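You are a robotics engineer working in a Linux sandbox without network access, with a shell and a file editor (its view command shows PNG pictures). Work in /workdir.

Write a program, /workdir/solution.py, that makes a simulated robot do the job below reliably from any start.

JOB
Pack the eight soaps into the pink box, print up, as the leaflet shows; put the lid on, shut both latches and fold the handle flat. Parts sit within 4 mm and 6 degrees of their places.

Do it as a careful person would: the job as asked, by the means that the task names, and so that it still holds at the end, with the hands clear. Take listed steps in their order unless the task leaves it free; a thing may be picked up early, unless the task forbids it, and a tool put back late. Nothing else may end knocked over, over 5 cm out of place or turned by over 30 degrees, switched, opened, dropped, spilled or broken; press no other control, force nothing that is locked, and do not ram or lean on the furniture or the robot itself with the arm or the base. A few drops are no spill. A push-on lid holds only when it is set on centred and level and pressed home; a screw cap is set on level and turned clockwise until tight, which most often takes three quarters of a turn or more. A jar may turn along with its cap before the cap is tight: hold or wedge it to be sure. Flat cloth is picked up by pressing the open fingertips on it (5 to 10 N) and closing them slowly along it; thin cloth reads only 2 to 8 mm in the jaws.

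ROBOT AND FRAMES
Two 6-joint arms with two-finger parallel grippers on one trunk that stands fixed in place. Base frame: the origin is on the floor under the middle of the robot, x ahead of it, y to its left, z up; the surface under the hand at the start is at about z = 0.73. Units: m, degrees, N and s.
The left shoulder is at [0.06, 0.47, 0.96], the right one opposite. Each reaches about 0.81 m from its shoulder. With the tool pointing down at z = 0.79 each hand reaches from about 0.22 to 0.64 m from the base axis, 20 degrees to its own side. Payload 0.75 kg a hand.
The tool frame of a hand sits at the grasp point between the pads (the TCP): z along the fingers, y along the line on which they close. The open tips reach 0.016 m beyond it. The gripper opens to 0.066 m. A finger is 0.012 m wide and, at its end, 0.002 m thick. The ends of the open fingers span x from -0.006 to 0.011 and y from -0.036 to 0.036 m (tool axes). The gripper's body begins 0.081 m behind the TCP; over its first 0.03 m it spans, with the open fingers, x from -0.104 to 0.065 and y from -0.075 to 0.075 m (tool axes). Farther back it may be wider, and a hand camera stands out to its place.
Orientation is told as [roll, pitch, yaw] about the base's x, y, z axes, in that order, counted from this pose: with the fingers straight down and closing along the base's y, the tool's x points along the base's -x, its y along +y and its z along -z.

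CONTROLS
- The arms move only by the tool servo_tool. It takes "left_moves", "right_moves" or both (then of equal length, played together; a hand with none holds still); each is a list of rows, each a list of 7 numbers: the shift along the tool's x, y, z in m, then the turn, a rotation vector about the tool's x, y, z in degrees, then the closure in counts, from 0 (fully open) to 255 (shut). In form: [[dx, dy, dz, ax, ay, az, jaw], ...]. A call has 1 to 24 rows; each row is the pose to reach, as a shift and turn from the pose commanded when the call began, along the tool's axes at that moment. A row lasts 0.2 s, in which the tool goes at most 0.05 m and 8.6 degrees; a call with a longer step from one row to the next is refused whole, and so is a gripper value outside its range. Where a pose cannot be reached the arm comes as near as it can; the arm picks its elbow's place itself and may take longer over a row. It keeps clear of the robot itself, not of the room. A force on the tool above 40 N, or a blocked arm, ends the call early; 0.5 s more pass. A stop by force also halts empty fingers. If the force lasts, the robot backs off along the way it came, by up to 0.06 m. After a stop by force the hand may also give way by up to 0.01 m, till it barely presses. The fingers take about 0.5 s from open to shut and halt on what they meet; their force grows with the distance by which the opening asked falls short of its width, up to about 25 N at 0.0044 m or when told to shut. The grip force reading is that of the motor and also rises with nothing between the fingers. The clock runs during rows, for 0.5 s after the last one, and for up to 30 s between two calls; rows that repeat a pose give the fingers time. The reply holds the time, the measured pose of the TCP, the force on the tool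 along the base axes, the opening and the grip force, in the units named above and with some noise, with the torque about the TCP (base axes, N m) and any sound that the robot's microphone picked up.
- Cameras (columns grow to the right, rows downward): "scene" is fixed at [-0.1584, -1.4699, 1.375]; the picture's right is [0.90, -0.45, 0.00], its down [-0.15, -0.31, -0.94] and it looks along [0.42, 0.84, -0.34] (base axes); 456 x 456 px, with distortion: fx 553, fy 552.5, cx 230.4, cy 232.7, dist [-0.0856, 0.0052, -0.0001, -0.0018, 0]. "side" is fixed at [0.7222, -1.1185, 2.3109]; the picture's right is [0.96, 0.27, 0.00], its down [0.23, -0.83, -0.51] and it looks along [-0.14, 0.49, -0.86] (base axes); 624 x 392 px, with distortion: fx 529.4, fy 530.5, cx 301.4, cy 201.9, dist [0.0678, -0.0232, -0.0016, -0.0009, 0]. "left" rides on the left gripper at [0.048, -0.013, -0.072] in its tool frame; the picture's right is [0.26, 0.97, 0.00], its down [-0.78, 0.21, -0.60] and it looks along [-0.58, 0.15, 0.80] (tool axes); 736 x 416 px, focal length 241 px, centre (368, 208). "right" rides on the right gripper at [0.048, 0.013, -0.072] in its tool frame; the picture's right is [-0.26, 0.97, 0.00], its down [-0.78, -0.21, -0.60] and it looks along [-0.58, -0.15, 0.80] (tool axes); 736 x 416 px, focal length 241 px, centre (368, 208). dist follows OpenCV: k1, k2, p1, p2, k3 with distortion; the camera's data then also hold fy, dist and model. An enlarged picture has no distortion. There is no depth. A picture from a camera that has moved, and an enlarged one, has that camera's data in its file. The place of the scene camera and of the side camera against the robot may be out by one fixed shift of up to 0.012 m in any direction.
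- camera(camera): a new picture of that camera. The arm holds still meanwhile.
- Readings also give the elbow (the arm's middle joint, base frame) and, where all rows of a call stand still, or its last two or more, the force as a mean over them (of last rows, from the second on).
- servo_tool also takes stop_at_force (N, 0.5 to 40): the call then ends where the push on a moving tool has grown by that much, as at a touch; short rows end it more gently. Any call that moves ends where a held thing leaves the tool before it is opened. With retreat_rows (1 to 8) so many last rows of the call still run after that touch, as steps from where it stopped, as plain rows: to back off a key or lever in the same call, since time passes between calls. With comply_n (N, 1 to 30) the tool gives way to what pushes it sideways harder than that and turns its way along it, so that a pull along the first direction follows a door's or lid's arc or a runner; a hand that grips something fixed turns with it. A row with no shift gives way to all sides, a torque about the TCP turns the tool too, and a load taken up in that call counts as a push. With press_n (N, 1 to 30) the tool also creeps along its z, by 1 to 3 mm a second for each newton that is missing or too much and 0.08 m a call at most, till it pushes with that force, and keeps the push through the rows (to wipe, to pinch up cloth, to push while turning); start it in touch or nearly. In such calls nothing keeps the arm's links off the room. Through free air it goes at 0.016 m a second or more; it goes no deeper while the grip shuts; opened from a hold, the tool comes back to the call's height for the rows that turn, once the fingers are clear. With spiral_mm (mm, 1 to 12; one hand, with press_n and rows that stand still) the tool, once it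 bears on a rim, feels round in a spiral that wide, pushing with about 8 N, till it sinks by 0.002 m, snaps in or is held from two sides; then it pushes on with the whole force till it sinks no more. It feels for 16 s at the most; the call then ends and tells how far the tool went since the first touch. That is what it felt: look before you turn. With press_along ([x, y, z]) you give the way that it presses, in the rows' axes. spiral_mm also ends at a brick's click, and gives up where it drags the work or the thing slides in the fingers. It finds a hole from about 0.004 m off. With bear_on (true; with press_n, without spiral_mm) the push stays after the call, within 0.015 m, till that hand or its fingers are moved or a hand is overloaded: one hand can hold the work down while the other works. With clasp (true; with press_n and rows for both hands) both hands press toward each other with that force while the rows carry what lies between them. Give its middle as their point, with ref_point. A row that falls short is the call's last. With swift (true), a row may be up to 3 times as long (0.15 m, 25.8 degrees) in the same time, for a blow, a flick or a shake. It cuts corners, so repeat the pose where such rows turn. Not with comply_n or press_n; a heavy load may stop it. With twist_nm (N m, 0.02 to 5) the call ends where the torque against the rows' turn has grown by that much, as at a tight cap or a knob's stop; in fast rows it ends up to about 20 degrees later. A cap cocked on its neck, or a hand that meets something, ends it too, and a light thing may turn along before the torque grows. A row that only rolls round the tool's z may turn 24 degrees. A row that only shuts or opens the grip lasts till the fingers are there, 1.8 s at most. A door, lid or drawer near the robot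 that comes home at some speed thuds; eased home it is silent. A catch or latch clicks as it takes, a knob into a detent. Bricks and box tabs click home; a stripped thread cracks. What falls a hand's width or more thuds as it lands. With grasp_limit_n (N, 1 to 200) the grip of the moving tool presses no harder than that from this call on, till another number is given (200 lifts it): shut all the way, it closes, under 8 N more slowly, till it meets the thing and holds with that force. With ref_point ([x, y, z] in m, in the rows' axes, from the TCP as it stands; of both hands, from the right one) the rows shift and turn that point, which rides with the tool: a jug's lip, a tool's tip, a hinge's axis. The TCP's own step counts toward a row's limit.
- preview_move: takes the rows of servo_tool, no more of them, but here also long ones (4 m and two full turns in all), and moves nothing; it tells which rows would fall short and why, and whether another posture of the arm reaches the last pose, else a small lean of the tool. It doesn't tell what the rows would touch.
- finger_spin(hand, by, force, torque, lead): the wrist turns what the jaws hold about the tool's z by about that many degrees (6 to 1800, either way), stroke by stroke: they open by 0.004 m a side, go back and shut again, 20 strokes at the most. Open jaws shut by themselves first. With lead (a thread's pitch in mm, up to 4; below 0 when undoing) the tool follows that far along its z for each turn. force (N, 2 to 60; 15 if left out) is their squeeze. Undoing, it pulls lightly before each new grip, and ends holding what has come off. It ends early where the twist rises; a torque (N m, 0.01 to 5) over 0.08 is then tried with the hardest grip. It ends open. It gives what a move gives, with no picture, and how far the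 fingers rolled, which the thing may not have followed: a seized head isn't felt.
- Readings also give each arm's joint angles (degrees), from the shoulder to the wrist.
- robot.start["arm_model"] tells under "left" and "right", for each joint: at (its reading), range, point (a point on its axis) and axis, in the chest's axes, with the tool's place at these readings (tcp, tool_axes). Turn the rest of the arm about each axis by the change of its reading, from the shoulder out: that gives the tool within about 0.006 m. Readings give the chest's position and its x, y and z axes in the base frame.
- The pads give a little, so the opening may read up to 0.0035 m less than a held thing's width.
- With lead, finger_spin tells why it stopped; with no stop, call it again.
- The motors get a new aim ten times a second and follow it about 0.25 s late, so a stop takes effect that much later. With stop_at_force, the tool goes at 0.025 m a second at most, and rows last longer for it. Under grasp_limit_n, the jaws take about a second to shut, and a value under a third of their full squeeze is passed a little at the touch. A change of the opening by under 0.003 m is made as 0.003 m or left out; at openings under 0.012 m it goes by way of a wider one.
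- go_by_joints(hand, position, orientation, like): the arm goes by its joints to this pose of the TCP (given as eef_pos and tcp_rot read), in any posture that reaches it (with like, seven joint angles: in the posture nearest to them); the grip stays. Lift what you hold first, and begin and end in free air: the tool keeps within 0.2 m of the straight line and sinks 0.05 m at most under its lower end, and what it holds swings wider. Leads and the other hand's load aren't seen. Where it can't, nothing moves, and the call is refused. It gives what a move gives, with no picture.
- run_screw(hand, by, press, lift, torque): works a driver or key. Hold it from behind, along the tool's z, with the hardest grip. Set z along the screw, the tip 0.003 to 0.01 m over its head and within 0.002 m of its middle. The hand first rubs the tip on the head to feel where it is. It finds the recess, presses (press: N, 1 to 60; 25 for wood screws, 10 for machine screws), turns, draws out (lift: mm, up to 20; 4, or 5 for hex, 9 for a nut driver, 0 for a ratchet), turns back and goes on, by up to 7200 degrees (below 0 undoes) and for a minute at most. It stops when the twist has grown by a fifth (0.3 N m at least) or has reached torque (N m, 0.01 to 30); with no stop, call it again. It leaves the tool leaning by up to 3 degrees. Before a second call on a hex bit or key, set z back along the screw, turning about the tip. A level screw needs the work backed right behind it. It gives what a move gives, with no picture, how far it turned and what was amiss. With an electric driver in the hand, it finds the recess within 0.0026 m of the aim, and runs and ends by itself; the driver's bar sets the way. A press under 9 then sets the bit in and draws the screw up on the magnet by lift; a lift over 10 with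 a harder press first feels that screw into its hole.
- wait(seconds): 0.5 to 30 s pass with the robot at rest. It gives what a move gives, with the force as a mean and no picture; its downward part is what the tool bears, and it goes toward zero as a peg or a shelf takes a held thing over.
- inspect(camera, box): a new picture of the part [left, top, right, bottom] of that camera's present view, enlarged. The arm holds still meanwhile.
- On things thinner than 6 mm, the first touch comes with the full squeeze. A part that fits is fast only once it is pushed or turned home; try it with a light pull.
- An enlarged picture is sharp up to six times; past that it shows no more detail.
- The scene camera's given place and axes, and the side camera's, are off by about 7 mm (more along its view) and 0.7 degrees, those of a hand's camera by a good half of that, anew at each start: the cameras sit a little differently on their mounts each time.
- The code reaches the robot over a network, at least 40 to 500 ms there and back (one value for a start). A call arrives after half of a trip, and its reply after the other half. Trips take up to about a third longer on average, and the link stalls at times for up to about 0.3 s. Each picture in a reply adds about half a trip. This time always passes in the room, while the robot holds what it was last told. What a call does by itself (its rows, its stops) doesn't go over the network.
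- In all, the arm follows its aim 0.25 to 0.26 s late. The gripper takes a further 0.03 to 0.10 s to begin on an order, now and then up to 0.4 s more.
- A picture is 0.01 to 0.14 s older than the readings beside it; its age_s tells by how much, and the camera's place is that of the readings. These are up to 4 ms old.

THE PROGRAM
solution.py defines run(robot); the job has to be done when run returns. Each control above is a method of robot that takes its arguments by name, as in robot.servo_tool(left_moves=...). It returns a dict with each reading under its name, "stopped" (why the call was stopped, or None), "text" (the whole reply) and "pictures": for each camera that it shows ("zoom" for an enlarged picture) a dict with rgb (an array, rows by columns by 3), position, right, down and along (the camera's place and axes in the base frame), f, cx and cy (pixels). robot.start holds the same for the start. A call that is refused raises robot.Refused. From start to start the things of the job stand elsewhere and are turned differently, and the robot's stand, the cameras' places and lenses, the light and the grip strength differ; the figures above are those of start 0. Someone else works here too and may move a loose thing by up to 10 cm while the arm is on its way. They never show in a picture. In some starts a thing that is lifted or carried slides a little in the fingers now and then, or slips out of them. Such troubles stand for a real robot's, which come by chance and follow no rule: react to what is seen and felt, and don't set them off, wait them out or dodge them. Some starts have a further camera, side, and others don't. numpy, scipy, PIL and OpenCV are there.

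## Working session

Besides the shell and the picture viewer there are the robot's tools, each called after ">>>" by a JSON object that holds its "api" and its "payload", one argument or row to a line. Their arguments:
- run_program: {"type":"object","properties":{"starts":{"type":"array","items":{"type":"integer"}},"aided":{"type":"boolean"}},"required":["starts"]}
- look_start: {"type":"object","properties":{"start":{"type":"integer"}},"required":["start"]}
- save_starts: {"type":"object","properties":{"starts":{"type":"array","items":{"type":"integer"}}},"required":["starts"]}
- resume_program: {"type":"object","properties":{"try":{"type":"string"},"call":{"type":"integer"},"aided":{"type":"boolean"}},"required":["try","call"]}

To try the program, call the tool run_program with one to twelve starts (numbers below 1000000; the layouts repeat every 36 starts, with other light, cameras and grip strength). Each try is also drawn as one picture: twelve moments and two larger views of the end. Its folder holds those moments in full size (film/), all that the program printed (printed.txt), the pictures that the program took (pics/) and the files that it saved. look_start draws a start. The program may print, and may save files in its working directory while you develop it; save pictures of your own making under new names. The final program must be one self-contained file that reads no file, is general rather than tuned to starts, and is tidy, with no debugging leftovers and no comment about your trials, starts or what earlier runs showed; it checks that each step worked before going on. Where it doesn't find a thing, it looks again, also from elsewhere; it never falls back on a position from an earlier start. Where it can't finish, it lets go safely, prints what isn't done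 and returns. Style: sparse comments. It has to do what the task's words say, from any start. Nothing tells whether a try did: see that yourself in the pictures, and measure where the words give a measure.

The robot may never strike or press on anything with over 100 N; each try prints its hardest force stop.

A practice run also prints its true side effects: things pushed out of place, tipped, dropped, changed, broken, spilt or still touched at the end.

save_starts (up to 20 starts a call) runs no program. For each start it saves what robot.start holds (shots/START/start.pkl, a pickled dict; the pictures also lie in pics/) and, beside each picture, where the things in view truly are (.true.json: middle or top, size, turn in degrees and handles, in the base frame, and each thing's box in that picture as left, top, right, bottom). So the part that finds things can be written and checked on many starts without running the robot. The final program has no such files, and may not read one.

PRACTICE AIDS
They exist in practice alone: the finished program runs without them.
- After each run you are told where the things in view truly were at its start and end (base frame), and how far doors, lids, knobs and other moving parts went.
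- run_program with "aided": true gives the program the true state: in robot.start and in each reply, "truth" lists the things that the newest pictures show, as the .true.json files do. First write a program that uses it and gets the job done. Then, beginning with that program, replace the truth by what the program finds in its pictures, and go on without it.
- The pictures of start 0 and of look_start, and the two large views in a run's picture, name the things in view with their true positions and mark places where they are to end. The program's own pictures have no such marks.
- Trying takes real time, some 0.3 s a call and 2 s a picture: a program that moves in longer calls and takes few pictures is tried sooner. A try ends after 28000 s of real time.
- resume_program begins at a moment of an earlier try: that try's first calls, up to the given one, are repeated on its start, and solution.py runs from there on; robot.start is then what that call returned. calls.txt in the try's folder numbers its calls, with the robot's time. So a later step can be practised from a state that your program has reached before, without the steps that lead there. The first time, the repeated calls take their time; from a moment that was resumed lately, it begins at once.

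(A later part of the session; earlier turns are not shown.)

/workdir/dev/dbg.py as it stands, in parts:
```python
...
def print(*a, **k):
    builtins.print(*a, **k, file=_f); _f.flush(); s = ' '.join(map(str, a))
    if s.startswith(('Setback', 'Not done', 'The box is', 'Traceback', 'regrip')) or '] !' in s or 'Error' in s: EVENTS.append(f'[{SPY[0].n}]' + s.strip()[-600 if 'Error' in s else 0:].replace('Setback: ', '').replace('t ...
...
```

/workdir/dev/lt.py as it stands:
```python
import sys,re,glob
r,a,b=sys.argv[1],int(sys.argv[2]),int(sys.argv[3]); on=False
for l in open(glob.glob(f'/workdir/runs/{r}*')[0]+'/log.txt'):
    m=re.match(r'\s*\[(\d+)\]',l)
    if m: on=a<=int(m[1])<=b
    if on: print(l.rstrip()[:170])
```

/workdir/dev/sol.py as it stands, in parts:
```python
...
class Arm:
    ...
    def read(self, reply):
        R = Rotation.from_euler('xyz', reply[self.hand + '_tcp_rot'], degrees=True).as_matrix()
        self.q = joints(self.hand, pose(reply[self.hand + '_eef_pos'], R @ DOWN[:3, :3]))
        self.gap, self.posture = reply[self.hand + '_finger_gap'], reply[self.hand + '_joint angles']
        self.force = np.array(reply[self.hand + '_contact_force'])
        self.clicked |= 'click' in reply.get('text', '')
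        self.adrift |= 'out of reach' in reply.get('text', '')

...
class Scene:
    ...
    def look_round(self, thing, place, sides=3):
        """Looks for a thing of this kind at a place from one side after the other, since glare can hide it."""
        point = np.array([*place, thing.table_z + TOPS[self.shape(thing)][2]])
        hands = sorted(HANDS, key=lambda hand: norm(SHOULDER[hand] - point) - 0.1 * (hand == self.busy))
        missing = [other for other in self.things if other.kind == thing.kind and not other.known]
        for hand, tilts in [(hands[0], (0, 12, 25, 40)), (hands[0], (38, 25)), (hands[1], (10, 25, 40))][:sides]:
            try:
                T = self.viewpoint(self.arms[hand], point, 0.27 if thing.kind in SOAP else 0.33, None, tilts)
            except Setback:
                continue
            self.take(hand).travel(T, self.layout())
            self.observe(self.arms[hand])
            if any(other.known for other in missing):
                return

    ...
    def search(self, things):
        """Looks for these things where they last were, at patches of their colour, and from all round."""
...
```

```bash
cd /workdir; for d in runs/02[2-9]_start*; do awk -v d=$d '/^   \[/{match($0,/\[[0-9]+\]/); n=substr($0,RSTART,RLENGTH)} /Setback/{print d, n, $0}' $d/log.txt; done | grep -E "elsewhere|not where|moved|stopped" | sed 's/runs\///; s/Setback: //' | head -60; cat layouts.py | head -20
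```

```text
022_start101 [634] the right arm was stopped
022_start102 [116] the green soap lies elsewhere
022_start102 [175] the right arm was stopped
022_start104 [76] the red soap lies elsewhere
022_start104 [206] the red soap is not where it was
022_start104 [232] the red soap is not where it was
022_start104 [255] the red soap is not where it was
022_start104 [280] the red soap is not where it was
022_start104 [306] the red soap is not where it was
022_start104 [335] the red soap is not where it was
022_start105 [130] the right arm was stopped
022_start105 [206] the right arm was stopped
022_start105 [212] the right arm was stopped
022_start105 [218] the right arm was stopped
022_start105 [224] the right arm was stopped
022_start105 [230] the right arm was stopped
022_start105 [236] the right arm was stopped
022_start107 [69] the box is not where it was
022_start108 [118] the green soap lies elsewhere
022_start110 [90] the right arm was stopped
022_start111 [81] the box is not where it was
024_start105 [165] the right arm was stopped
024_start105 [179] the red soap lies elsewhere
024_start105 [221] the right arm was stopped
024_start105 [420] the left arm was stopped
024_start105 [499] the right arm was stopped
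024_start107 [106] the right arm was stopped
024_start110 [171] the right arm was stopped
024_start110 [410] the right arm was stopped
024_start110 [607] the right arm was stopped
024_start110 [769] the box is not where it was
024_start110 [778] the box is not where it was
024_start110 [789] the box is not where it was
024_start110 [799] the box is not where it was
024_start110 [809] the box is not where it was
024_start111 [387] the left arm was stopped
024_start111 [535] the box is not where it was
024_start111 [581] the box is not where it was
024_start111 [592] the box is not where it was
024_start111 [632] the box is not where it was
024_start111 [643] the box is not where it was
024_start125 [263] the left arm was stopped
026_start122 [61] the right arm was stopped
026_start123 [402] the right arm was stopped
026_start127 [204] the right arm was stopped
026_start136 [81] the red soap lies elsewhere
026_start136 [87] the red soap lies elsewhere
026_start136 [92] the red soap lies elsewhere
026_start136 [98] the red soap lies elsewhere
026_start136 [465] the cream soap lies elsewhere
026_start136 [468] the cream soap lies elsewhere
026_start139 [225] the green soap lies elsewhere
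026_start140 [136] the green soap lies elsewhere
026_start140 [260] the right arm was stopped
026_start143 [193] the left arm was stopped
026_start143 [199] the red soap lies elsewhere
026_start143 [212] the right arm was stopped
026_start146 [392] the cream soap lies elsewhere
026_start155 [202] the cream soap lies elsewhere
028_start181 [176] the left arm was stopped
import json,glob,pickle,numpy as np
def truth(s):
    T={}
    for f in sorted(glob.glob(f'/workdir/shots/{s}/pics/*.true.json')):
        for t in json.load(open(f))['things']:
            T[(t['name'],tuple(t['centre']))]=t
    return list(T.values())
if __name__=='__main__':
  for s in range(36):
    d=pickle.load(open(f'/workdir/shots/{s}/start.pkl','rb'))
    T=truth(s)
    print('==',s,list(d['pictures']),'scene',d['pictures']['scene']['position'], 'side',d['pictures'].get('side',{}).get('position'))
    for t in T:
        if t['name']!='soap pack': print('  ',t['name'],t['centre'],t.get('size'),t.get('yaw'),{k:v for k,v in t.items() if k not in('name','centre','size','yaw','box','foot_top_z','tilt')} if s<2 else '')
    print('   soaps',[(t['centre'][0],t['centre'][1],int(t['size'][2]*1000),int(t['yaw'])) + ((t['tilt'],) if t['tilt'] else ()) for t in T if t['name']=='soap pack'])
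```

```bash
cd /workdir/dev; cat src/b_vision.py
```

```text
# ---------------------------------------------------------------- pictures

PRINT_CELL = 0.001
PRINTS = {kind: cv2.imdecode(np.frombuffer(base64.b64decode(text), np.uint8), 0).astype(np.float32)
          for kind, text in PRINT_PICTURES.items()}
# Glare on the film begins at these multiples of the wrapper's own brightness.
GLARE = {'red': 2.25, 'green': 2.25, 'cream': 1.3}


def blur(image, sigma):
    return cv2.GaussianBlur(image, (0, 0), sigma)


def sample(image, pixels):
    maps = (pixels - 0.5).astype(np.float32).reshape(-1, pixels.shape[-2], 2)
    return cv2.remap(image, maps, None, cv2.INTER_LINEAR).reshape(pixels.shape[:-1] + image.shape[2:])


class View:
    """A hand camera's picture. Poses given to the fitting functions are in this camera's frame."""

    def __init__(self, picture, balance=1.0):
        self.rgb = blur(np.minimum(picture['rgb'] * (balance / np.min(balance)), 255).astype(np.float32), 0.6)
        self.grey = self.rgb.mean(2)
        self.f, self.centre = picture['f'], np.array([picture['cx'], picture['cy']])
        self.free = np.zeros(self.grey.shape, np.float32)
        self.free[4:-4, 4:-4] = 1

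    def project(self, points):
        return points[..., :2] / np.maximum(points[..., 2:], 0.004) * self.f + self.centre

    def hide(self, points, margin=4):
        points = points[points[:, 2] > 0.01]
        if len(points) < 3:
            return
        hull = cv2.convexHull(np.round(self.project(points)).astype(np.int32))
        cv2.fillConvexPoly(self.free, hull, 0)
        cv2.polylines(self.free, [hull], True, 0, 2 * margin)

    def hide_fingers(self, mount, gap):
        for side in (1, -1):
            self.hide(apply(inv(mount), finger_points(gap, (0, 0.057, 0.072, 0.086)) * [1, side, 1]))

    def rectify(self, image, T, shape, cell):
        """The x-y plane of T as a picture with x to the right and y down, and where it is seen."""
        rows, columns = ((np.arange(n) - (n - 1) / 2) * cell for n in shape)
        points = rows[:, None, None] * T[:3, 1] + columns[:, None] * T[:3, 0] + T[:3, 3]
        pixels = self.project(points)
        coarse = 0.4 * cell * self.f / max(T[2, 3], 0.05)
        seen = (sample(self.free, pixels) > 0.99) & (points[..., 2] > 0.02)
        return sample(blur(image, coarse) if coarse > 0.6 else image, pixels), seen.astype(np.float32)


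class Sighting:
    """A thing's pose in the camera frame, with the information on a twist applied before it."""

    def __init__(self, T, information, match, seen):
        self.T, self.information, self.match, self.seen = T, information, match, seen


# ---------------------------------------------------------------- colours

NEUTRAL = 0.4


def ramp(value, low, high):
    return np.clip((value - low) / (high - low), 0, 1)


def redness(rgb):
    return (rgb[..., 0] - rgb[..., 1]) / (rgb[..., 0] + rgb[..., 1] + 10)


def yellowness(rgb):
    return (rgb[..., 1] - rgb[..., 2]) / (rgb[..., 1] + rgb[..., 2] + 10)


def blueness(rgb):
    return (rgb[..., 2] - rgb[..., 0]) / (rgb[..., 2] + rgb[..., 0] + 10)


def pinkness(rgb):
    return np.exp(-((redness(rgb) - 0.15) / 0.095) ** 4)


def washed_out(rgb):
    return ramp(rgb[..., 0], 240, 250)


def colour_map(view, kind):
    red, yellow = redness(view.rgb), yellowness(view.rgb)
    if kind == 'box':
        return pinkness(view.rgb) * ramp(-yellow, -0.08, -0.04)
    level = np.percentile(view.grey[view.free == view.free.max()], 35)
    bright = ramp(view.grey / level, 1.1, 1.4) * ramp(-np.abs(red), -0.09, -0.06)
    # White print and glare count neither for nor against a coloured wrapper.
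    if kind == 'red':
        return np.maximum(ramp(red, 0.08, 0.22), NEUTRAL * bright)
    if kind == 'green':
        return np.maximum(ramp(yellow - red, 0.06, 0.14) * ramp(-red, -0.015, 0.015), NEUTRAL * bright)
    return bright * ramp(yellow, 0.01, 0.045) if kind == 'cream' else bright


def find_blobs(view, camera, kind, half, z, count, margin=0.012, cell=0.005):
    """Likely places (x, y, yaw, score) of a rectangle of this colour at height z, best first."""
    middle = np.array([0.55, -0.22])
    shape = (int(1.6 / cell) | 1, int(0.9 / cell) | 1)
    colour, seen = view.rectify(colour_map(view, kind), inv(camera) @ shift(*middle, z), shape, cell)
    colour = (colour - NEUTRAL) * seen
    n = int((norm(half) + margin) / cell) + 1
    cells = grid(*[np.arange(-n, n + 1) * cell] * 2)[:, ::-1]
    yaws, scores = np.arange(0, 180, 7.5), []
    for yaw in yaws:
        outside = (np.abs(cells @ turn('z', yaw)[:2, :2]) - half).max(1).reshape(2 * n + 1, -1)
        kernel = np.where(outside < 0, 1, -0.5 * (outside < margin)) / (outside < 0).sum()
        scores.append(cv2.filter2D(colour, -1, kernel.astype(np.float32), borderType=cv2.BORDER_CONSTANT))
    best, turns, found = np.max(scores, 0), np.argmax(scores, 0), []
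    while len(found) < count and best.max() > 0.15:
        row, column = np.unravel_index(best.argmax(), shape)
        place = middle + (np.array([column, row]) - (np.array(shape[::-1]) - 1) / 2) * cell
        found.append((*place, yaws[turns[row, column]], best.max()))
        cv2.circle(best, (int(column), int(row)), int(1.8 * half[1] / cell), 0, -1)
    return found


# ---------------------------------------------------------------- soaps, by their print

def print_detail(patch, seen, sigma):
    def mean(image, s):
        return blur(image * seen, s) / (blur(seen, s) + 1e-3)

    detail = mean(patch, sigma) - mean(patch, 3.5 * sigma)
    energy = mean(detail ** 2, 9)
    return detail / np.sqrt(energy + 0.3 * energy[seen > 0].mean() + 1e-3)


def search_print(view, kind, T, reach, turns):
    """The poses near T at which the print fits best, one for each turn, best first."""
    cell = 2 * PRINT_CELL
    model = cv2.resize(PRINTS[kind], None, fx=0.5, fy=0.5, interpolation=cv2.INTER_AREA)
    model = print_detail(model, np.ones_like(model), 0.9)
    n, found = int(reach / cell), []
    for angle in turns:
        turned = T @ turn('z', angle)
        patch, seen = view.rectify(view.grey, turned, np.add(model.shape, 2 * n), cell)
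        if seen.sum() > 0.25 * model.size:
            scores = cv2.matchTemplate(print_detail(patch, seen, 0.9) * seen, model, cv2.TM_CCORR)
            _, score, _, (column, row) = cv2.minMaxLoc(scores)
            found.append((score, turned @ shift((column - n) * cell, (row - n) * cell)))
    return [T for _, T in sorted(found, key=lambda item: -item[0])]


def fit_print(view, kind, T):
    model = PRINTS[kind]
    rows, columns = ((np.arange(n) - (n - 1) / 2) * PRINT_CELL for n in model.shape)
    points = grid(rows, columns, [0.0])[:, [1, 0, 2]]
    finest = max(0.8, 0.7 * norm(T[:3, 3]) / view.f / PRINT_CELL)
    for sigma in (2.5, 2.5, 2, 2, 1.5, 1.5, 1, 1, 0, 0, 0):
        sigma = max(sigma, finest)
        patch, seen = view.rectify(view.grey, T, model.shape, PRINT_CELL)
        if seen.any():
            glare = blur(patch, 1) > GLARE[kind] * np.percentile(patch[seen > 0], 25)
            seen *= blur(glare * seen, 2) < 0.12
        weight = cv2.erode(seen, np.ones((3, 3)), borderValue=0).ravel()
        if weight.mean() < 0.2:
            return None
        wanted, got = print_detail(model, seen, sigma), print_detail(patch, seen, sigma)
        down, right = np.gradient((wanted + got) / 2, PRINT_CELL)
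        ray = points - inv(T)[:3, 3]
        slope = np.c_[right.ravel(), down.ravel()]
        slope = np.c_[slope, -(slope * ray[:, :2]).sum(1) / ray[:, 2]]
        J = np.c_[slope, np.cross(points, slope)]
        error = (wanted - got).ravel()
        robust = weight / (1 + blur((wanted - got) ** 2, 2).ravel() / 0.25)
        information = J.T * robust @ J / (10 * sigma ** 2 * (error ** 2 @ robust / robust.sum() + 0.02))
        normal = J.T * robust @ J + np.diag(spread(0.002, 1.5 if sigma > 1.8 else 4) ** -2)
        T = T @ from_twist(np.linalg.solve(normal, J.T @ (robust * error)))
    wanted, got = wanted.ravel() * weight, got.ravel() * weight
    back = adjoint(inv(T))
    return Sighting(T, back.T @ information @ back, wanted @ got / (norm(wanted) * norm(got)), weight.mean())


def see_soap(view, kind, T, reach=0.012, turns=(-8, -4, 0, 4, 8), tries=2):
    for guess in search_print(view, kind, T, reach, turns)[:tries]:
        sighting = fit_print(view, kind, guess)
        if sighting and 0.4 < sighting.match < 0.85:
            sighting = fit_print(view, kind, sighting.T)
        as_expected = sighting and (np.abs(to_twist(inv(T) @ sighting.T)) < spread(0.003, 4)).all()
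        if sighting and sighting.match > (0.45 if as_expected else 0.6):
            return sighting
    return None


# ---------------------------------------------------------------- fingers, box and lid, by their edges

def edge_pixels(view, T, points, along, outward):
    pixels = view.project(apply(T, points))
    normals = unit(view.project(apply(T, points + 1e-4 * along)) - pixels)[:, ::-1] * [1, -1]
    side = ((view.project(apply(T, points + 1e-4 * outward)) - pixels) * normals).sum(1)
    return pixels, normals * np.sign(side)[:, None]


def find_edges(view, pixels, normals, radius, rate):
    """How far along its normal the edge lies from each pixel, and how clear it is."""
    steps = np.arange(-radius - 2, radius + 2.01, 0.5)
    line = pixels[:, None] + steps[:, None] * normals[:, None]
    tangents = (normals[:, ::-1] * [1, -1])[:, None]
    profile = np.mean([sample(view.rgb, line + k * tangents) for k in (-3, -1.5, 0, 1.5, 3)], 0)
    slope, steps, each = norm(profile[:, 5:-3] - profile[:, 3:-5]), steps[4:-4], np.arange(len(pixels))
    score = rate(profile[:, :-8], profile[:, 8:]) * np.sqrt(slope / (slope.max(1, keepdims=True) + 1e-6))
    k = np.clip((score * np.exp(-0.5 * (steps / radius) ** 2)).argmax(1), 3, len(steps) - 4)
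    clear = score[each, k]
    k = k - 2 + np.argmax([slope[each, k + i] for i in range(-2, 3)], 0)
    a, b, c = (slope[each, k + i] for i in (-1, 0, 1))
    offsets = steps[k] + 0.5 * np.clip(0.5 * (a - c) / np.minimum(a - 2 * b + c, -1e-6), -1, 1)
    return offsets, clear * (sample(view.free, pixels + offsets[:, None] * normals) > 0.99)


def fit_edges(view, T, edges, radii, prior=spread(0.02, 5)):
    """edges(eye) gives the visible points, their directions along and outward, and a rating of colours."""
    moved = np.zeros(6)
    for radius in radii:
        points, along, outward, rate = edges(inv(T)[:3, 3])
        pixels, normals = edge_pixels(view, T, points, along, outward)
        offsets, clear = find_edges(view, pixels, normals, radius, rate)
        shown = (sample(view.free, pixels) > 0.99) & (apply(T, points)[:, 2] > 0.02)
        used = shown & (clear > 0.25)
        if used.sum() < 12:
            return None
        targets, normals = (pixels + offsets[:, None] * normals)[used], normals[used]
        for _ in range(5):
            P = apply(T, points[used])
            error = ((targets - view.project(P)) * normals).sum(1)
            slope = np.c_[normals, -(normals * P[:, :2]).sum(1) / P[:, 2]] * view.f / P[:, 2:]
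            J = np.c_[slope, np.cross(P, slope)]
            weight = 1 / (1 + (error / max(0.5, radius / 4 - 0.3)) ** 2)
            information = J.T * weight @ J
            step = np.linalg.solve(information + np.diag(prior ** -2.0), J.T @ (weight * error) - moved / prior ** 2)
            T, moved = from_twist(step) @ T, moved + step
    return Sighting(T, information, (np.abs(error) < 1).sum() / shown.sum(), shown.mean())


def pink_edge(inner, outer):
    return pinkness(inner) * ramp(np.abs(redness(inner) - redness(outer)), 0, 0.1)


def brighter(a, b):
    return np.log((a.sum(-1) + 10) / (b.sum(-1) + 10))


def finger_edges(gap):
    lines = (((0.00856, 0.0023, 0.01555), (0.01587, 0.01735, -0.02), np.linspace(0.08, 0.7, 10)),
             ((0.0079, -0.0001, 0.01555), (-0.00114, -0.0001, 0.01555), np.linspace(0.3, 0.75, 5)),
             ((-0.00114, -0.0001, 0.01555), (-0.02105, 0.0054, -0.04), np.linspace(0.08, 0.9, 12)))
    points = np.vstack([a + np.outer(parts, np.subtract(b, a)) for a, b, parts in lines])
    along = np.vstack([np.tile(np.subtract(b, a), (len(parts), 1)) for a, b, parts in lines])
    one = (points + [0, gap / 2, 0], along, points - [0, 0.008, -0.015])
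    both = [np.vstack([v, v * [1, -1, 1]]) for v in one]
    return lambda eye: (*both, lambda inner, outer: ramp(brighter(outer, inner), 0, 0.5))


def see_fingers(view, mount, gap):
    edges = finger_edges(gap)
    points, along, outward, _ = edges(None)
    T = inv(mount)
    normals = edge_pixels(view, T, points, along, outward)[1]
    shifts = grid(*[np.arange(-0.013, 0.0131, 0.001)] * 3)
    pixels = view.project(apply(T, points) + shifts[:, None])
    light = np.log(blur(view.grey, 1.5) + 5)
    score = np.clip(sample(light, pixels + 3 * normals) - sample(light, pixels - 3 * normals), -0.2, 0.35)
    return fit_edges(view, pose(shifts[score.sum(1).argmax()]) @ T, edges, (6, 4, 3, 3), spread(0.006, 0.3))


def box_edges(eye):
    def ray_at(points, z):
        return points + (eye - points) * (z - points[:, 2:]) / (eye[2] - points[:, 2:] + 1e-9)

    def facing(points, outward):
        return (unit(eye - points) * outward).sum(1)

    top, opening = outline_points(RIM_OUT, BOX_HEIGHT), outline_points(RIM_IN, BOX_HEIGHT)
    skirt, foot = outline_points(RIM_OUT, BOX_HEIGHT - SKIRT), outline_points(FOOT_OUT, 0.001)
    ends = grid([1, -1], np.linspace(-0.8, 0.8, 6), [1]) * BRACKET
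    bracket = ends, np.sign(ends) * [1, 0, 0]
    parts = ((opening, np.full(len(opening[0]), True)),
             (top, facing(*top) < 0),
             (skirt, (facing(*skirt) > 0.02) & (facing(*skirt) < 0.2) & (np.abs(skirt[0][:, 1]) > 0.065)),
             (foot, (facing(*foot) > 0.2) & (np.abs(foot[0][:, 1]) > 0.065)
              & (outline_distance(ray_at(foot[0], BOX_HEIGHT - SKIRT), RIM_OUT) > 0.004)),
             (bracket, (facing(*bracket) < 0) & (outline_distance(ray_at(ends, BOX_HEIGHT), RIM_OUT) > 0.003)))
    points, outward = (np.vstack([part[i][visible] for part, visible in parts]) for i in (0, 1))
    is_opening = (np.arange(len(points)) < len(opening[0]))[:, None]

    def rate(inner, outer):
        return np.where(is_opening, np.maximum(pinkness(outer), washed_out(outer)) * ramp(brighter(outer, inner), 0, 0.2),
                        np.maximum(pink_edge(inner, outer), washed_out(inner) * ramp(brighter(inner, outer), 0, 0.25)))

    return points, np.cross([0, 0, 1], outward), outward, rate


LID_PROFILE = np.array([[0, 0], [0, 0.0107], [0.0009, 0.0127], [0.002, 0.0135]])


def lid_edges(eye):
    points, outward = outline_points(LID_OUT, 0, 36, corner=8)
    rays = unit(eye - points)
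    near = (rays * outward).sum(1)
    keep = (np.abs(points[:, 1]) > 0.052) & ((near > 0.2) | (rays[:, 2] > 0.25))
    points, outward, near = points[keep], outward[keep], near[keep]
    rings = points - LID_PROFILE[:, None, :1] * outward + LID_PROFILE[:, None, 1:] * [0, 0, 1]
    outermost = (((rings - eye) * outward).sum(-1) / np.maximum(eye[2] - rings[..., 2], 0.01)).argmax(0) * (near < 0)

    def rate(inner, outer):
        contrast = np.maximum(ramp(brighter(inner, outer), 0, 0.25), ramp(redness(outer) - redness(inner), 0.03, 0.1))
        return contrast * ramp(-redness(inner), -0.09, -0.05)

    return (rings[outermost, np.arange(len(points))], np.cross([0, 0, 1], outward),
            outward - np.outer(near, [0, 0, 1]), rate)


def wall_edges(eye):
    """The foot of the box and the upright outlines of its corners, where the lid and the latches don't hide them."""
    foot, outward = outline_points(FOOT_IN + 0.0033, 0, 0, 0, 30)
    rising = outline_points(RIM_IN + 0.0026, BOX_HEIGHT, 0, 0, 30)[0] - foot
    shown = ((eye - foot) * np.cross(np.cross([0, 0, 1], outward), rising)).sum(1) > 0
    turning, parts = np.flatnonzero(shown != np.roll(shown, 1)), np.linspace(0.1, 0.8, 15)
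    corners = np.repeat(turning, len(parts))
    upright = foot[corners] + np.tile(parts, len(turning))[:, None] * rising[corners], rising[corners], outward[corners]
    foot, outward = outline_points(FOOT_IN + 0.0028, 0.0019, 8, 7, 2)
    near = (unit(eye - foot) * outward).sum(1) > 0.2
    level = foot[near], np.cross([0, 0, 1], outward[near]), outward[near] - [0, 0, 1]
    points, along, outward = (np.vstack(pair) for pair in zip(upright, level))
    x, y, z = np.abs(ray := np.linspace(points, eye, 80)).transpose(2, 0, 1)
    hidden = (((outline_distance(ray, LID_OUT) < 0.004) & (np.abs(z - 0.146) < 0.016))
              | ((np.abs(x - 0.165) < 0.024) & (y < 0.035) & (np.abs(z - 0.126) < 0.031))
              | ((x < 0.165) & (y < 0.049) & (np.abs(z - 0.128) < 0.012))).any(0)
    return points[~hidden], along[~hidden], outward[~hidden], pink_edge


def latch_lines(eye, lines):
    """Level lines across the latch on the near end; they show only from low down."""
    lines = np.array(lines) * [np.sign(eye[0]), 1, 1]
    points = (lines[:, None] + grid([0], np.linspace(-0.025, 0.025, 8 * (eye[2] < 0.16)), [0])).reshape(-1, 3)
    return points, np.zeros_like(points) + [0, 1, 0], (points - [0, 0, 0.134]) * [0, 0, 1]


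def closed_edges(eye):
    """The box with its lid on: lid, walls, the gaps round the bar that carries a latch, and the flap's end."""
    seat = np.array([0, 0, LID_SEAT])
    points, *rest = lid_edges(eye - seat)
    *edges, rates = zip(
        (points + seat, *rest), wall_edges(eye),
        (*latch_lines(eye, [[0.1574, 0, 0.1379], [0.1541, 0, 0.1302]]),
         lambda inner, outer: pinkness(inner) * ramp(brighter(inner, outer), 0, 0.3)),
        (*latch_lines(eye, [[0.1687, 0, 0.1026]]),
         lambda inner, outer: pink_edge(outer, inner) * ramp(-redness(inner), -0.09, -0.05)))
    part = np.repeat(range(len(rates)), [len(points) for points in edges[0]])[:, None]
    return (*map(np.vstack, edges), lambda inner, outer: np.choose(part, [rate(inner, outer) for rate in rates]))


def search_outline(view, T, edges, reach=54):
    """T shifted across the picture to where the edges fit best."""
    points, along, outward, rate = edges(inv(T)[:3, 3])
    if not len(points):
        return T
    pixels, normals = edge_pixels(view, T, points, along, outward)
    shifts = grid(*[np.arange(-reach, reach + 1, 2)] * 2)
    pixels, across = pixels[:, None] + shifts, 3 * normals[:, None]
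    score = rate(sample(view.rgb, pixels - across), sample(view.rgb, pixels + across)) * sample(view.free, pixels)
    return shift(*shifts[score.sum(0).argmax()] * np.median(apply(T, points)[:, 2]) / view.f) @ T


def see_outline(view, T, edges, radii=(12, 8, 6, 4, 3, 3), match=0.5):
    sighting = fit_edges(view, T, edges, radii)
    return sighting if sighting and sighting.match > match else None


def follow_outline(view, T, edges):
    """The best fit of an outline near T; long edges alone also fit when it is shifted along them."""
    best = see_outline(view, T, edges, (6, 4, 3, 3))
    for along in (0, None, 0.016, -0.016):
        if best and best.match > 0.93:
            break
        start = search_outline(view, T, edges) if along is None else (best.T if best and along else T) @ shift(along)
        best = see_outline(view, start, edges, match=best.match + 0.02 if best else 0.5) or best
    return best


def see_nearest(view, T, edges):
    """The fit of an outline that is nearest to T, since edges behind the thing may fit as well."""
    fits = [see_outline(view, T, edges, (16, 12, 8, 6, 4, 3, 3)[start:]) for start in (4, 2, 0)]
    return max(filter(None, fits), key=lambda fit: fit.match - 0.08 * fits.index(fit), default=None)
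```

```bash
cd /workdir/dev; cat t71.py; python t71.py 029_start225 30 43; python lt.py 029_start225 112 240 | cut -c1-170
```

```text
import pickle,sys,glob,numpy as np
from sol import *
np.set_printoptions(suppress=True, precision=1, linewidth=190)
G=pickle.load(open(glob.glob(f'/workdir/runs/{sys.argv[1]}*')[0]+'/go.pkl','rb'))
for g in G:
    if int(sys.argv[2])<=g['n']<=int(sys.argv[3]):
        print(g['n'],g['hand'][0],len(g['way']),'goal',g['way'][-1],'q-goal',g['q']-g['way'][-1],'cmd-q',g['command']-g['q'],'miss',(forward(g['hand'],g['q'])-forward(g['hand'],g['way'][-1]))[:3,3]*1000,g['force'], (forward(g['hand'],g['q'])[:3,3]*1000).round())
31 r 2 goal [ 38.5  14.8  25.9  11.5  49.5 -23.4] q-goal [ 0.5 -1.5 -1.4 -1.   1.   0.8] cmd-q [ 0.3 -0.2  1.2  0.7 -1.1 -0.4] miss [ -4.3   2.3 -10.7] [1.7 1.2 2. ] [575. -15. 798.]
33 r 1 goal [ 38.8  15.8  31.3  12.   45.1 -24. ] q-goal [ 0.3 -0.9 -0.5 -0.2  0.5  0.2] cmd-q [ 0.1  2.6  1.5  0.8 -1.4 -0.5] miss [-3.7  1.  -8.3] [ 7.5  6.7 -2.3] [569. -18. 783.]
34 r 1 goal [ 38.8  14.9  29.3  11.8  47.  -23.8] q-goal [ 0.3  0.2 -0.3  0.1 -0.  -0. ] cmd-q [-0.1  2.5  0.3  0.7 -0.4 -0.4] miss [-1.   4.1  4.2] [-0.7  0.2 -1.7] [572. -15. 795.]
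35 r 1 goal [ 38.8  15.   29.4  11.9  47.  -23.8] q-goal [ 0.1 -0.1 -0.6  0.   0.6 -0.1] cmd-q [-0.2  2.6  2.   0.7 -0.9 -0.4] miss [-0.8  1.8  2.1] [ 6.   5.7 -2. ] [572. -17. 794.]
36 r 1 goal [ 38.9  14.9  29.4  11.4  46.9 -23.3] q-goal [-0.1  0.1  0.8 -0.  -0.3  0.1] cmd-q [-0.   2.4  1.   0.  -1.   0.1] miss [-0.4 -2.6 -3. ] [-2.1 -1.  -1.8] [573. -22. 788.]
37 r 1 goal [ 38.8  15.1  29.7  12.   46.6 -23.9] q-goal [ 0.  -0.1 -0.7 -0.2  0.   0.1] cmd-q [-0.   2.5  1.   0.9 -1.  -0.5] miss [2.4 1.4 3.8] [-1.3 -1.6 -1.6] [575. -18. 795.]
38 r 1 goal [ 38.8  15.   29.7  12.   46.6 -23.8] q-goal [-0.   0.   0.2  0.4 -0.3 -0.4] cmd-q [-0.   2.4  1.   0.5 -0.7 -0.1] miss [-0.3  0.7 -0.1] [ 7.8  6.6 -1.7] [573. -18. 791.]
39 r 1 goal [ 38.8  15.1  29.9  12.   46.4 -23.9] q-goal [-0.   0.   0.1 -0.2 -0.1  0.1] cmd-q [-0.   2.4  0.9  0.2 -0.7 -0. ] miss [ 0.4 -0.4 -0. ] [ 4.4  3.4 -1.2] [574. -19. 791.]
40 r 1 goal [ 38.8  13.1  31.1  12.5  42.8 -24.7] q-goal [ 0.6 -0.4  0.6 -0.2 -0.9 -0.1] cmd-q [ 0.2 -0.1  0.5  0.8 -0.2 -0.4] miss [-5.   3.4 -7.4] [1.5 1.6 0.9] [568. -16. 758.]
42 r 2 goal [ 39.4  16.7  31.9  11.6  45.7 -23.9] q-goal [ 0.1 -0.5  1.1 -0.1 -0.4  0.1] cmd-q [ 0.1  2.9 -0.   0.3  0.1 -0.1] miss [ -4.2  -2.8 -12.3] [ 7.1  6.8 -4.6] [563. -18. 786.]
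   [112] r sees b0.88 r0.86
PACKED 0 [ -2.3 -71. ] 1.3 true (array([ -2. , -70.8,  -0.5]), np.float64(2.0))
-- checkpoint 112 cpu 27 wall 207
regrip [ 0.   15.    0.02] 0.0067939608952910235
   [120] r sees   tip in red [-18.    0.1 -11.8] [  0.8 -14.7 178.8]
placing [-11.   0.] 0.0055
   [128] r sees   tip in red [-18.    0.1 -11.8] [  0.7 -14.6 178.8]
settled [-0.2 -0.1  1.6] [-0.5 -0.3 -1.4]
   [130] r sees r0.85
   [133] r sees b0.85 r0.84
PACKED 0 [-0.6  0.6] -0.6 true (array([-1.3,  0.7, -0.5]), np.float64(0.0))
-- checkpoint 133 cpu 28 wall 243
   [136] r sees r0.96
   [148] r sees   tip in red [-11.6  -0.  -32.4] [  1.7 -12.6 178.2]
   [150] r sees   tip in red [-11.4  -0.  -32.4] [  1.6 -12.3 178.2]
placing [11.  2.] -0.0043
Setback: the red soap sits badly in the fingers
   [152] r sees   tip in red [-11.4   0.  -32.4] [  1.6 -12.3 178.2]
   [155] r sees   tip in red [-11.5   0.  -32.4] [  1.6 -12.4 178.2]
   [160] r sees r0.96
   [167] r sees   tip in red [-12.8   0.1 -17.3] [  -0.3  -14.5 -179.5]
   [170] r sees   tip in red [-12.5   0.1 -15.8] [  -0.1  -11.  -179.8]
placing [11.  2.] 0.0041
   [173] r sees   tip in red [-12.6   0.1 -14.4] [  -0.    -8.9 -179.8]
placing [11.  4.] 0.0048
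settled [ 0.1  0.4 -0. ] [2.4 0.2 3.1]
   [175] r sees r0.87
   [178] r sees b0.85 r0.84 r0.87
PACKED 1 [ 0.2 -1.1] 0.3 true (array([ 1.2, -1.7, -0.5]), np.float64(0.0))
-- checkpoint 178 cpu 32 wall 333
move green carry left [0.515 0.291] [0.35 0.  ] 30.0
   [181] l sees g0.95
   [187] l sees   tip in green [ -2.   -0.3 -15.5] [-0.2  0.3 -0.1]
   [189] l sees r0.88  tip in green [ -2.2  -0.3 -15.4] [-0.1  0.3 -0. ]
   [196] r sees r0.94 g0.91
   [203] r sees   tip in green [  3.9  -0.1 -13.5] [-0.1 -8.2 -0.5]
   [204] ! stopped in row 5 (right hand): the held thing left the tool; the commanded pose is now the measured one
Setback: the right arm was stopped
   [208] r sees b0.91 r0.89 g0.89
   [212] r sees r0.95 g0.90
   [225] r sees r0.95  tip in green [ -6.6  -0.3 -13.2] [   0.2   -9.6 -179.8]
   [228] r sees   tip in green [ -6.5  -0.2 -13.3] [   0.    -9.3 -179.8]
placing [0. 0.] 0.0089
   [232] r sees   tip in green [ -6.5  -0.3 -13.2] [   0.2   -9.5 -179.8]
settled [-0.3 -0.   2.2] [ 1.4  0.4 -2.3]
   [234] r sees g0.88
   [237] r sees b0.90 r0.84 r0.85 g0.87
PACKED 2 [-0.9  0.5] 0.5 true (array([-0.9,  1.1,  0. ]), np.float64(1.0))
-- checkpoint 237 cpu 45 wall 444
move red carry left [0.297 0.12 ] [0.297 0.025] -83.0
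   [240] l sees r0.96
```

```bash
cd /workdir/dev; python t71.py 029_start225 134 149; python - <<'E'
import pickle,glob,numpy as np,re
for d in sorted(glob.glob('/workdir/runs/02[89]_start*')):
    L=open(d+'/log.txt').read().split('\n'); out=[]; prev=False
    for l in L:
        m=re.search(r'tip in (red|green|cream) \[\s*(\S+)\s+(\S+)\s+(\S+)\s*\]',l)
        if m and not prev: out.append(round(-float(m.group(4))))
        if 'sees' in l: prev='tip in' in l or 'NOT IN' in l
    print(d[-12:],out)
E
```

```text
134 r 2 goal [ 47.3  16.3  24.   10.7  70.9 -47.8] q-goal [ 0.6  2.8  4.9 -0.  -2.2 -0.1] cmd-q [-0.6 -2.8 -4.8 -0.2  1.9  0.6] miss [-8.3 -0.8  3. ] [1.2 1.4 1.1] [454.  17. 816.]
137 r 1 goal [ 47.4  14.8  25.5  10.8  68.  -48.4] q-goal [ 0.5  0.1  1.2 -0.1  0.3  0.3] cmd-q [-0.9 -2.2 -2.9 -0.2  0.4  0.3] miss [-8.  -1.  -6.2] [-6.8 -7.1  6.8] [453.  17. 784.]
138 r 1 goal [ 47.4  14.9  25.4  10.7  68.2 -48.3] q-goal [ 0.2 -0.8 -0.1  0.   0.3 -0.2] cmd-q [-1.  -1.4 -1.6 -0.2  0.2  0.5] miss [-3.1 -0.8 -7.7] [-6.9 -7.5  5.3] [458.  17. 783.]
139 r 1 goal [ 47.4  14.1  24.1  10.7  69.1 -48.2] q-goal [ 0.  -0.   0.9 -0.   0.5 -0.2] cmd-q [-1.  -1.4 -2.5 -0.2  0.7  0.8] miss [-4.2 -4.  -5.7] [-6.4 -5.7  2.2] [457.  14. 784.]
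140 r 1 goal [ 47.4  14.1  24.1  10.7  69.  -48.2] q-goal [-0.1 -0.2  0.4 -0.1  0.5  0.4] cmd-q [-0.9 -1.2 -2.1 -0.1 -0.   0.4] miss [-2.3 -3.9 -5.6] [-5.6 -5.5  1.8] [459.  14. 784.]
141 r 1 goal [ 47.4  13.9  23.5  10.8  69.6 -48.2] q-goal [-0.1 -0.2  0.8 -0.2 -0.6  0.3] cmd-q [-0.9 -1.  -2.5 -0.   0.6  0.2] miss [-0.3 -2.5 -6.5] [2.  2.9 1.2] [461.  15. 783.]
142 r 1 goal [ 47.3  13.7  23.2  10.9  69.8 -48.3] q-goal [-0.1 -0.3  0.4  0.1  0.4 -0.3] cmd-q [-0.7 -0.7 -2.1 -0.2  0.3  0.6] miss [-2.1 -3.7 -5.6] [-6.8 -6.6  0.3] [459.  14. 784.]
143 r 1 goal [ 47.3  13.4  22.7  11.1  70.2 -48.3] q-goal [ 0.2  0.   1.4 -0.  -0.7 -0.3] cmd-q [-0.2 -0.7 -3.1 -0.1  1.1  0.8] miss [-3.3 -1.6 -7.3] [3.9 2.1 1.3] [458.  16. 782.]
144 r 1 goal [ 47.4  13.   25.9  11.   65.8 -48.9] q-goal [ 0.3 -1.5  0.6  0.   0.1 -0.3] cmd-q [-0.5 -0.6 -1.4 -0.4 -0.   0.9] miss [ -7.7  -4.3 -19.6] [-2.8 -4.8  2.9] [454.  13. 749.]
146 r 2 goal [ 47.6  15.3  26.2  10.7  69.7 -48.4] q-goal [ 0.1 -1.6  0.4 -0.1 -0.   0.1] cmd-q [-0.5  2.4 -2.1 -0.3  0.5  0.7] miss [ -5.1  -4.4 -19.6] [-1.3  0.2 -4.7] [449.   9. 770.]
149 r 2 goal [26.6 50.1 51.8  0.4 97.2  4.8] q-goal [-0.6 -1.9 -1.4  0.1  0.7 -0.2] cmd-q [-0.3  2.7  0.6 -0.5 -0.3  0.9] miss [ 5.  -2.9 -9.1] [ 5.   2.5 -1.4] [ 480. -264.  979.]
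028_start181 [15, 12, 9, 12, 14, 17, 16, 17, 15, 17, 18, 16, 17, 14, 16, 14]
028_start191 [17, 13, 8, 18, 15, 14, 15, 15, 18, 16, 14, 17, 17, 17, 14, 20, 15]
028_start194 [17, 17, 11, 9, 12, 15, 12, 22, 16, 17, 19, 16, 16, 14, 19, 14]
028_start195 [17, 10, 14, 14, 12, 10, 18, 4, 18, 20, 15, 18, 18, 18, 13, 18, 13]
028_start196 [16, 13, 9, 14, 13, 18, 14, 15, 17, 15, 18, 14, 17, 15, 18, 16]
028_start197 [16, 12, 15, 9, 24, 16, 15, 15, 16, 17, 23, 14, 19, 17, 15]
028_start198 [20, 15, 9, 15, 18, 13, 18, 16, 18, 13, 16, 17, 16, 17, 17]
028_start200 [13, 10, 18, 14, 14, 23, 18, 14, 17, 17, 19, 16, 18, 14]
028_start208 [17, 16, 17, 13, 10, 17, 14, 14, 17, 16, 16, 16, 19, 15, 18, 16]
028_start212 [16, 10, 18, 12, 12, 18, 14, 15, 17, 14, 19, 18, 15, 19, 17]
028_start214 [17, 18, 12, 11, 18, 13, 17, 18, 14, 18, 17, 14, 14, 16, 14, 17, 14]
028_start215 [20, 11, 9, 17, 11, 18, 14, 16, 16, 13, 15, 14, 16, 14]
029_start216 [10, 9, 19, 14, 16, 17, 16, 15, 20, 16, 16, 18, 16, 16, 17]
029_start218 [17, 16, 9, 16, 13, 15, 18, 16, 18, 18, 18, 18, 16, 18, 16, 16, 16, 16, 19, 18]
029_start219 [18, 18, 20, 13, 10, 13, 17, 15, 14, 18, 15, 17, 16, 18, 16, 17, 18]
029_start220 [11, 9, 23, 18, 14, 13, 18, 14, 16, 17, 15, 19, 15, 16]
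029_start221 [14, 10, 19, 11, 18, 12, 17, 17, 18, 22, 16, 14, 16, 15, 16]
029_start222 [16, 15, 18, 13, 13, 16, 16, 14, 23, 16, 19, 14, 15, 16, 19, 14]
029_start223 [19, 16, 15, 10, 14, 13, 12, 16, 16, 17, 16, 14, 18, 16, 16, 16]
029_start224 [13, 9, 17, 17, 13, 19, 19, 21, 16, 18, 13, 17, 16, 18, 11]
029_start225 [24, 15, 12, 32, 17, 16, 14, 13, 16, 14, 15, 16, 14, 16, 13, 16, 13, 14, 18, 14]
029_start226 [18, 17, 12, 9, 18, 12, 19, 16, 20, 14, 18, 15, 18, 13, 18, 15, 16, 16]
029_start228 [21, 13, 10, 17, 16, 13, 13, 17, 15, 18, 15, 16, 16, 16, 14, 14, 16, 16]
029_start229 [12, 9, 18, 17, 18, 15, 17, 17, 14, 18, 17, 17, 22, 15, 17, 13]
```

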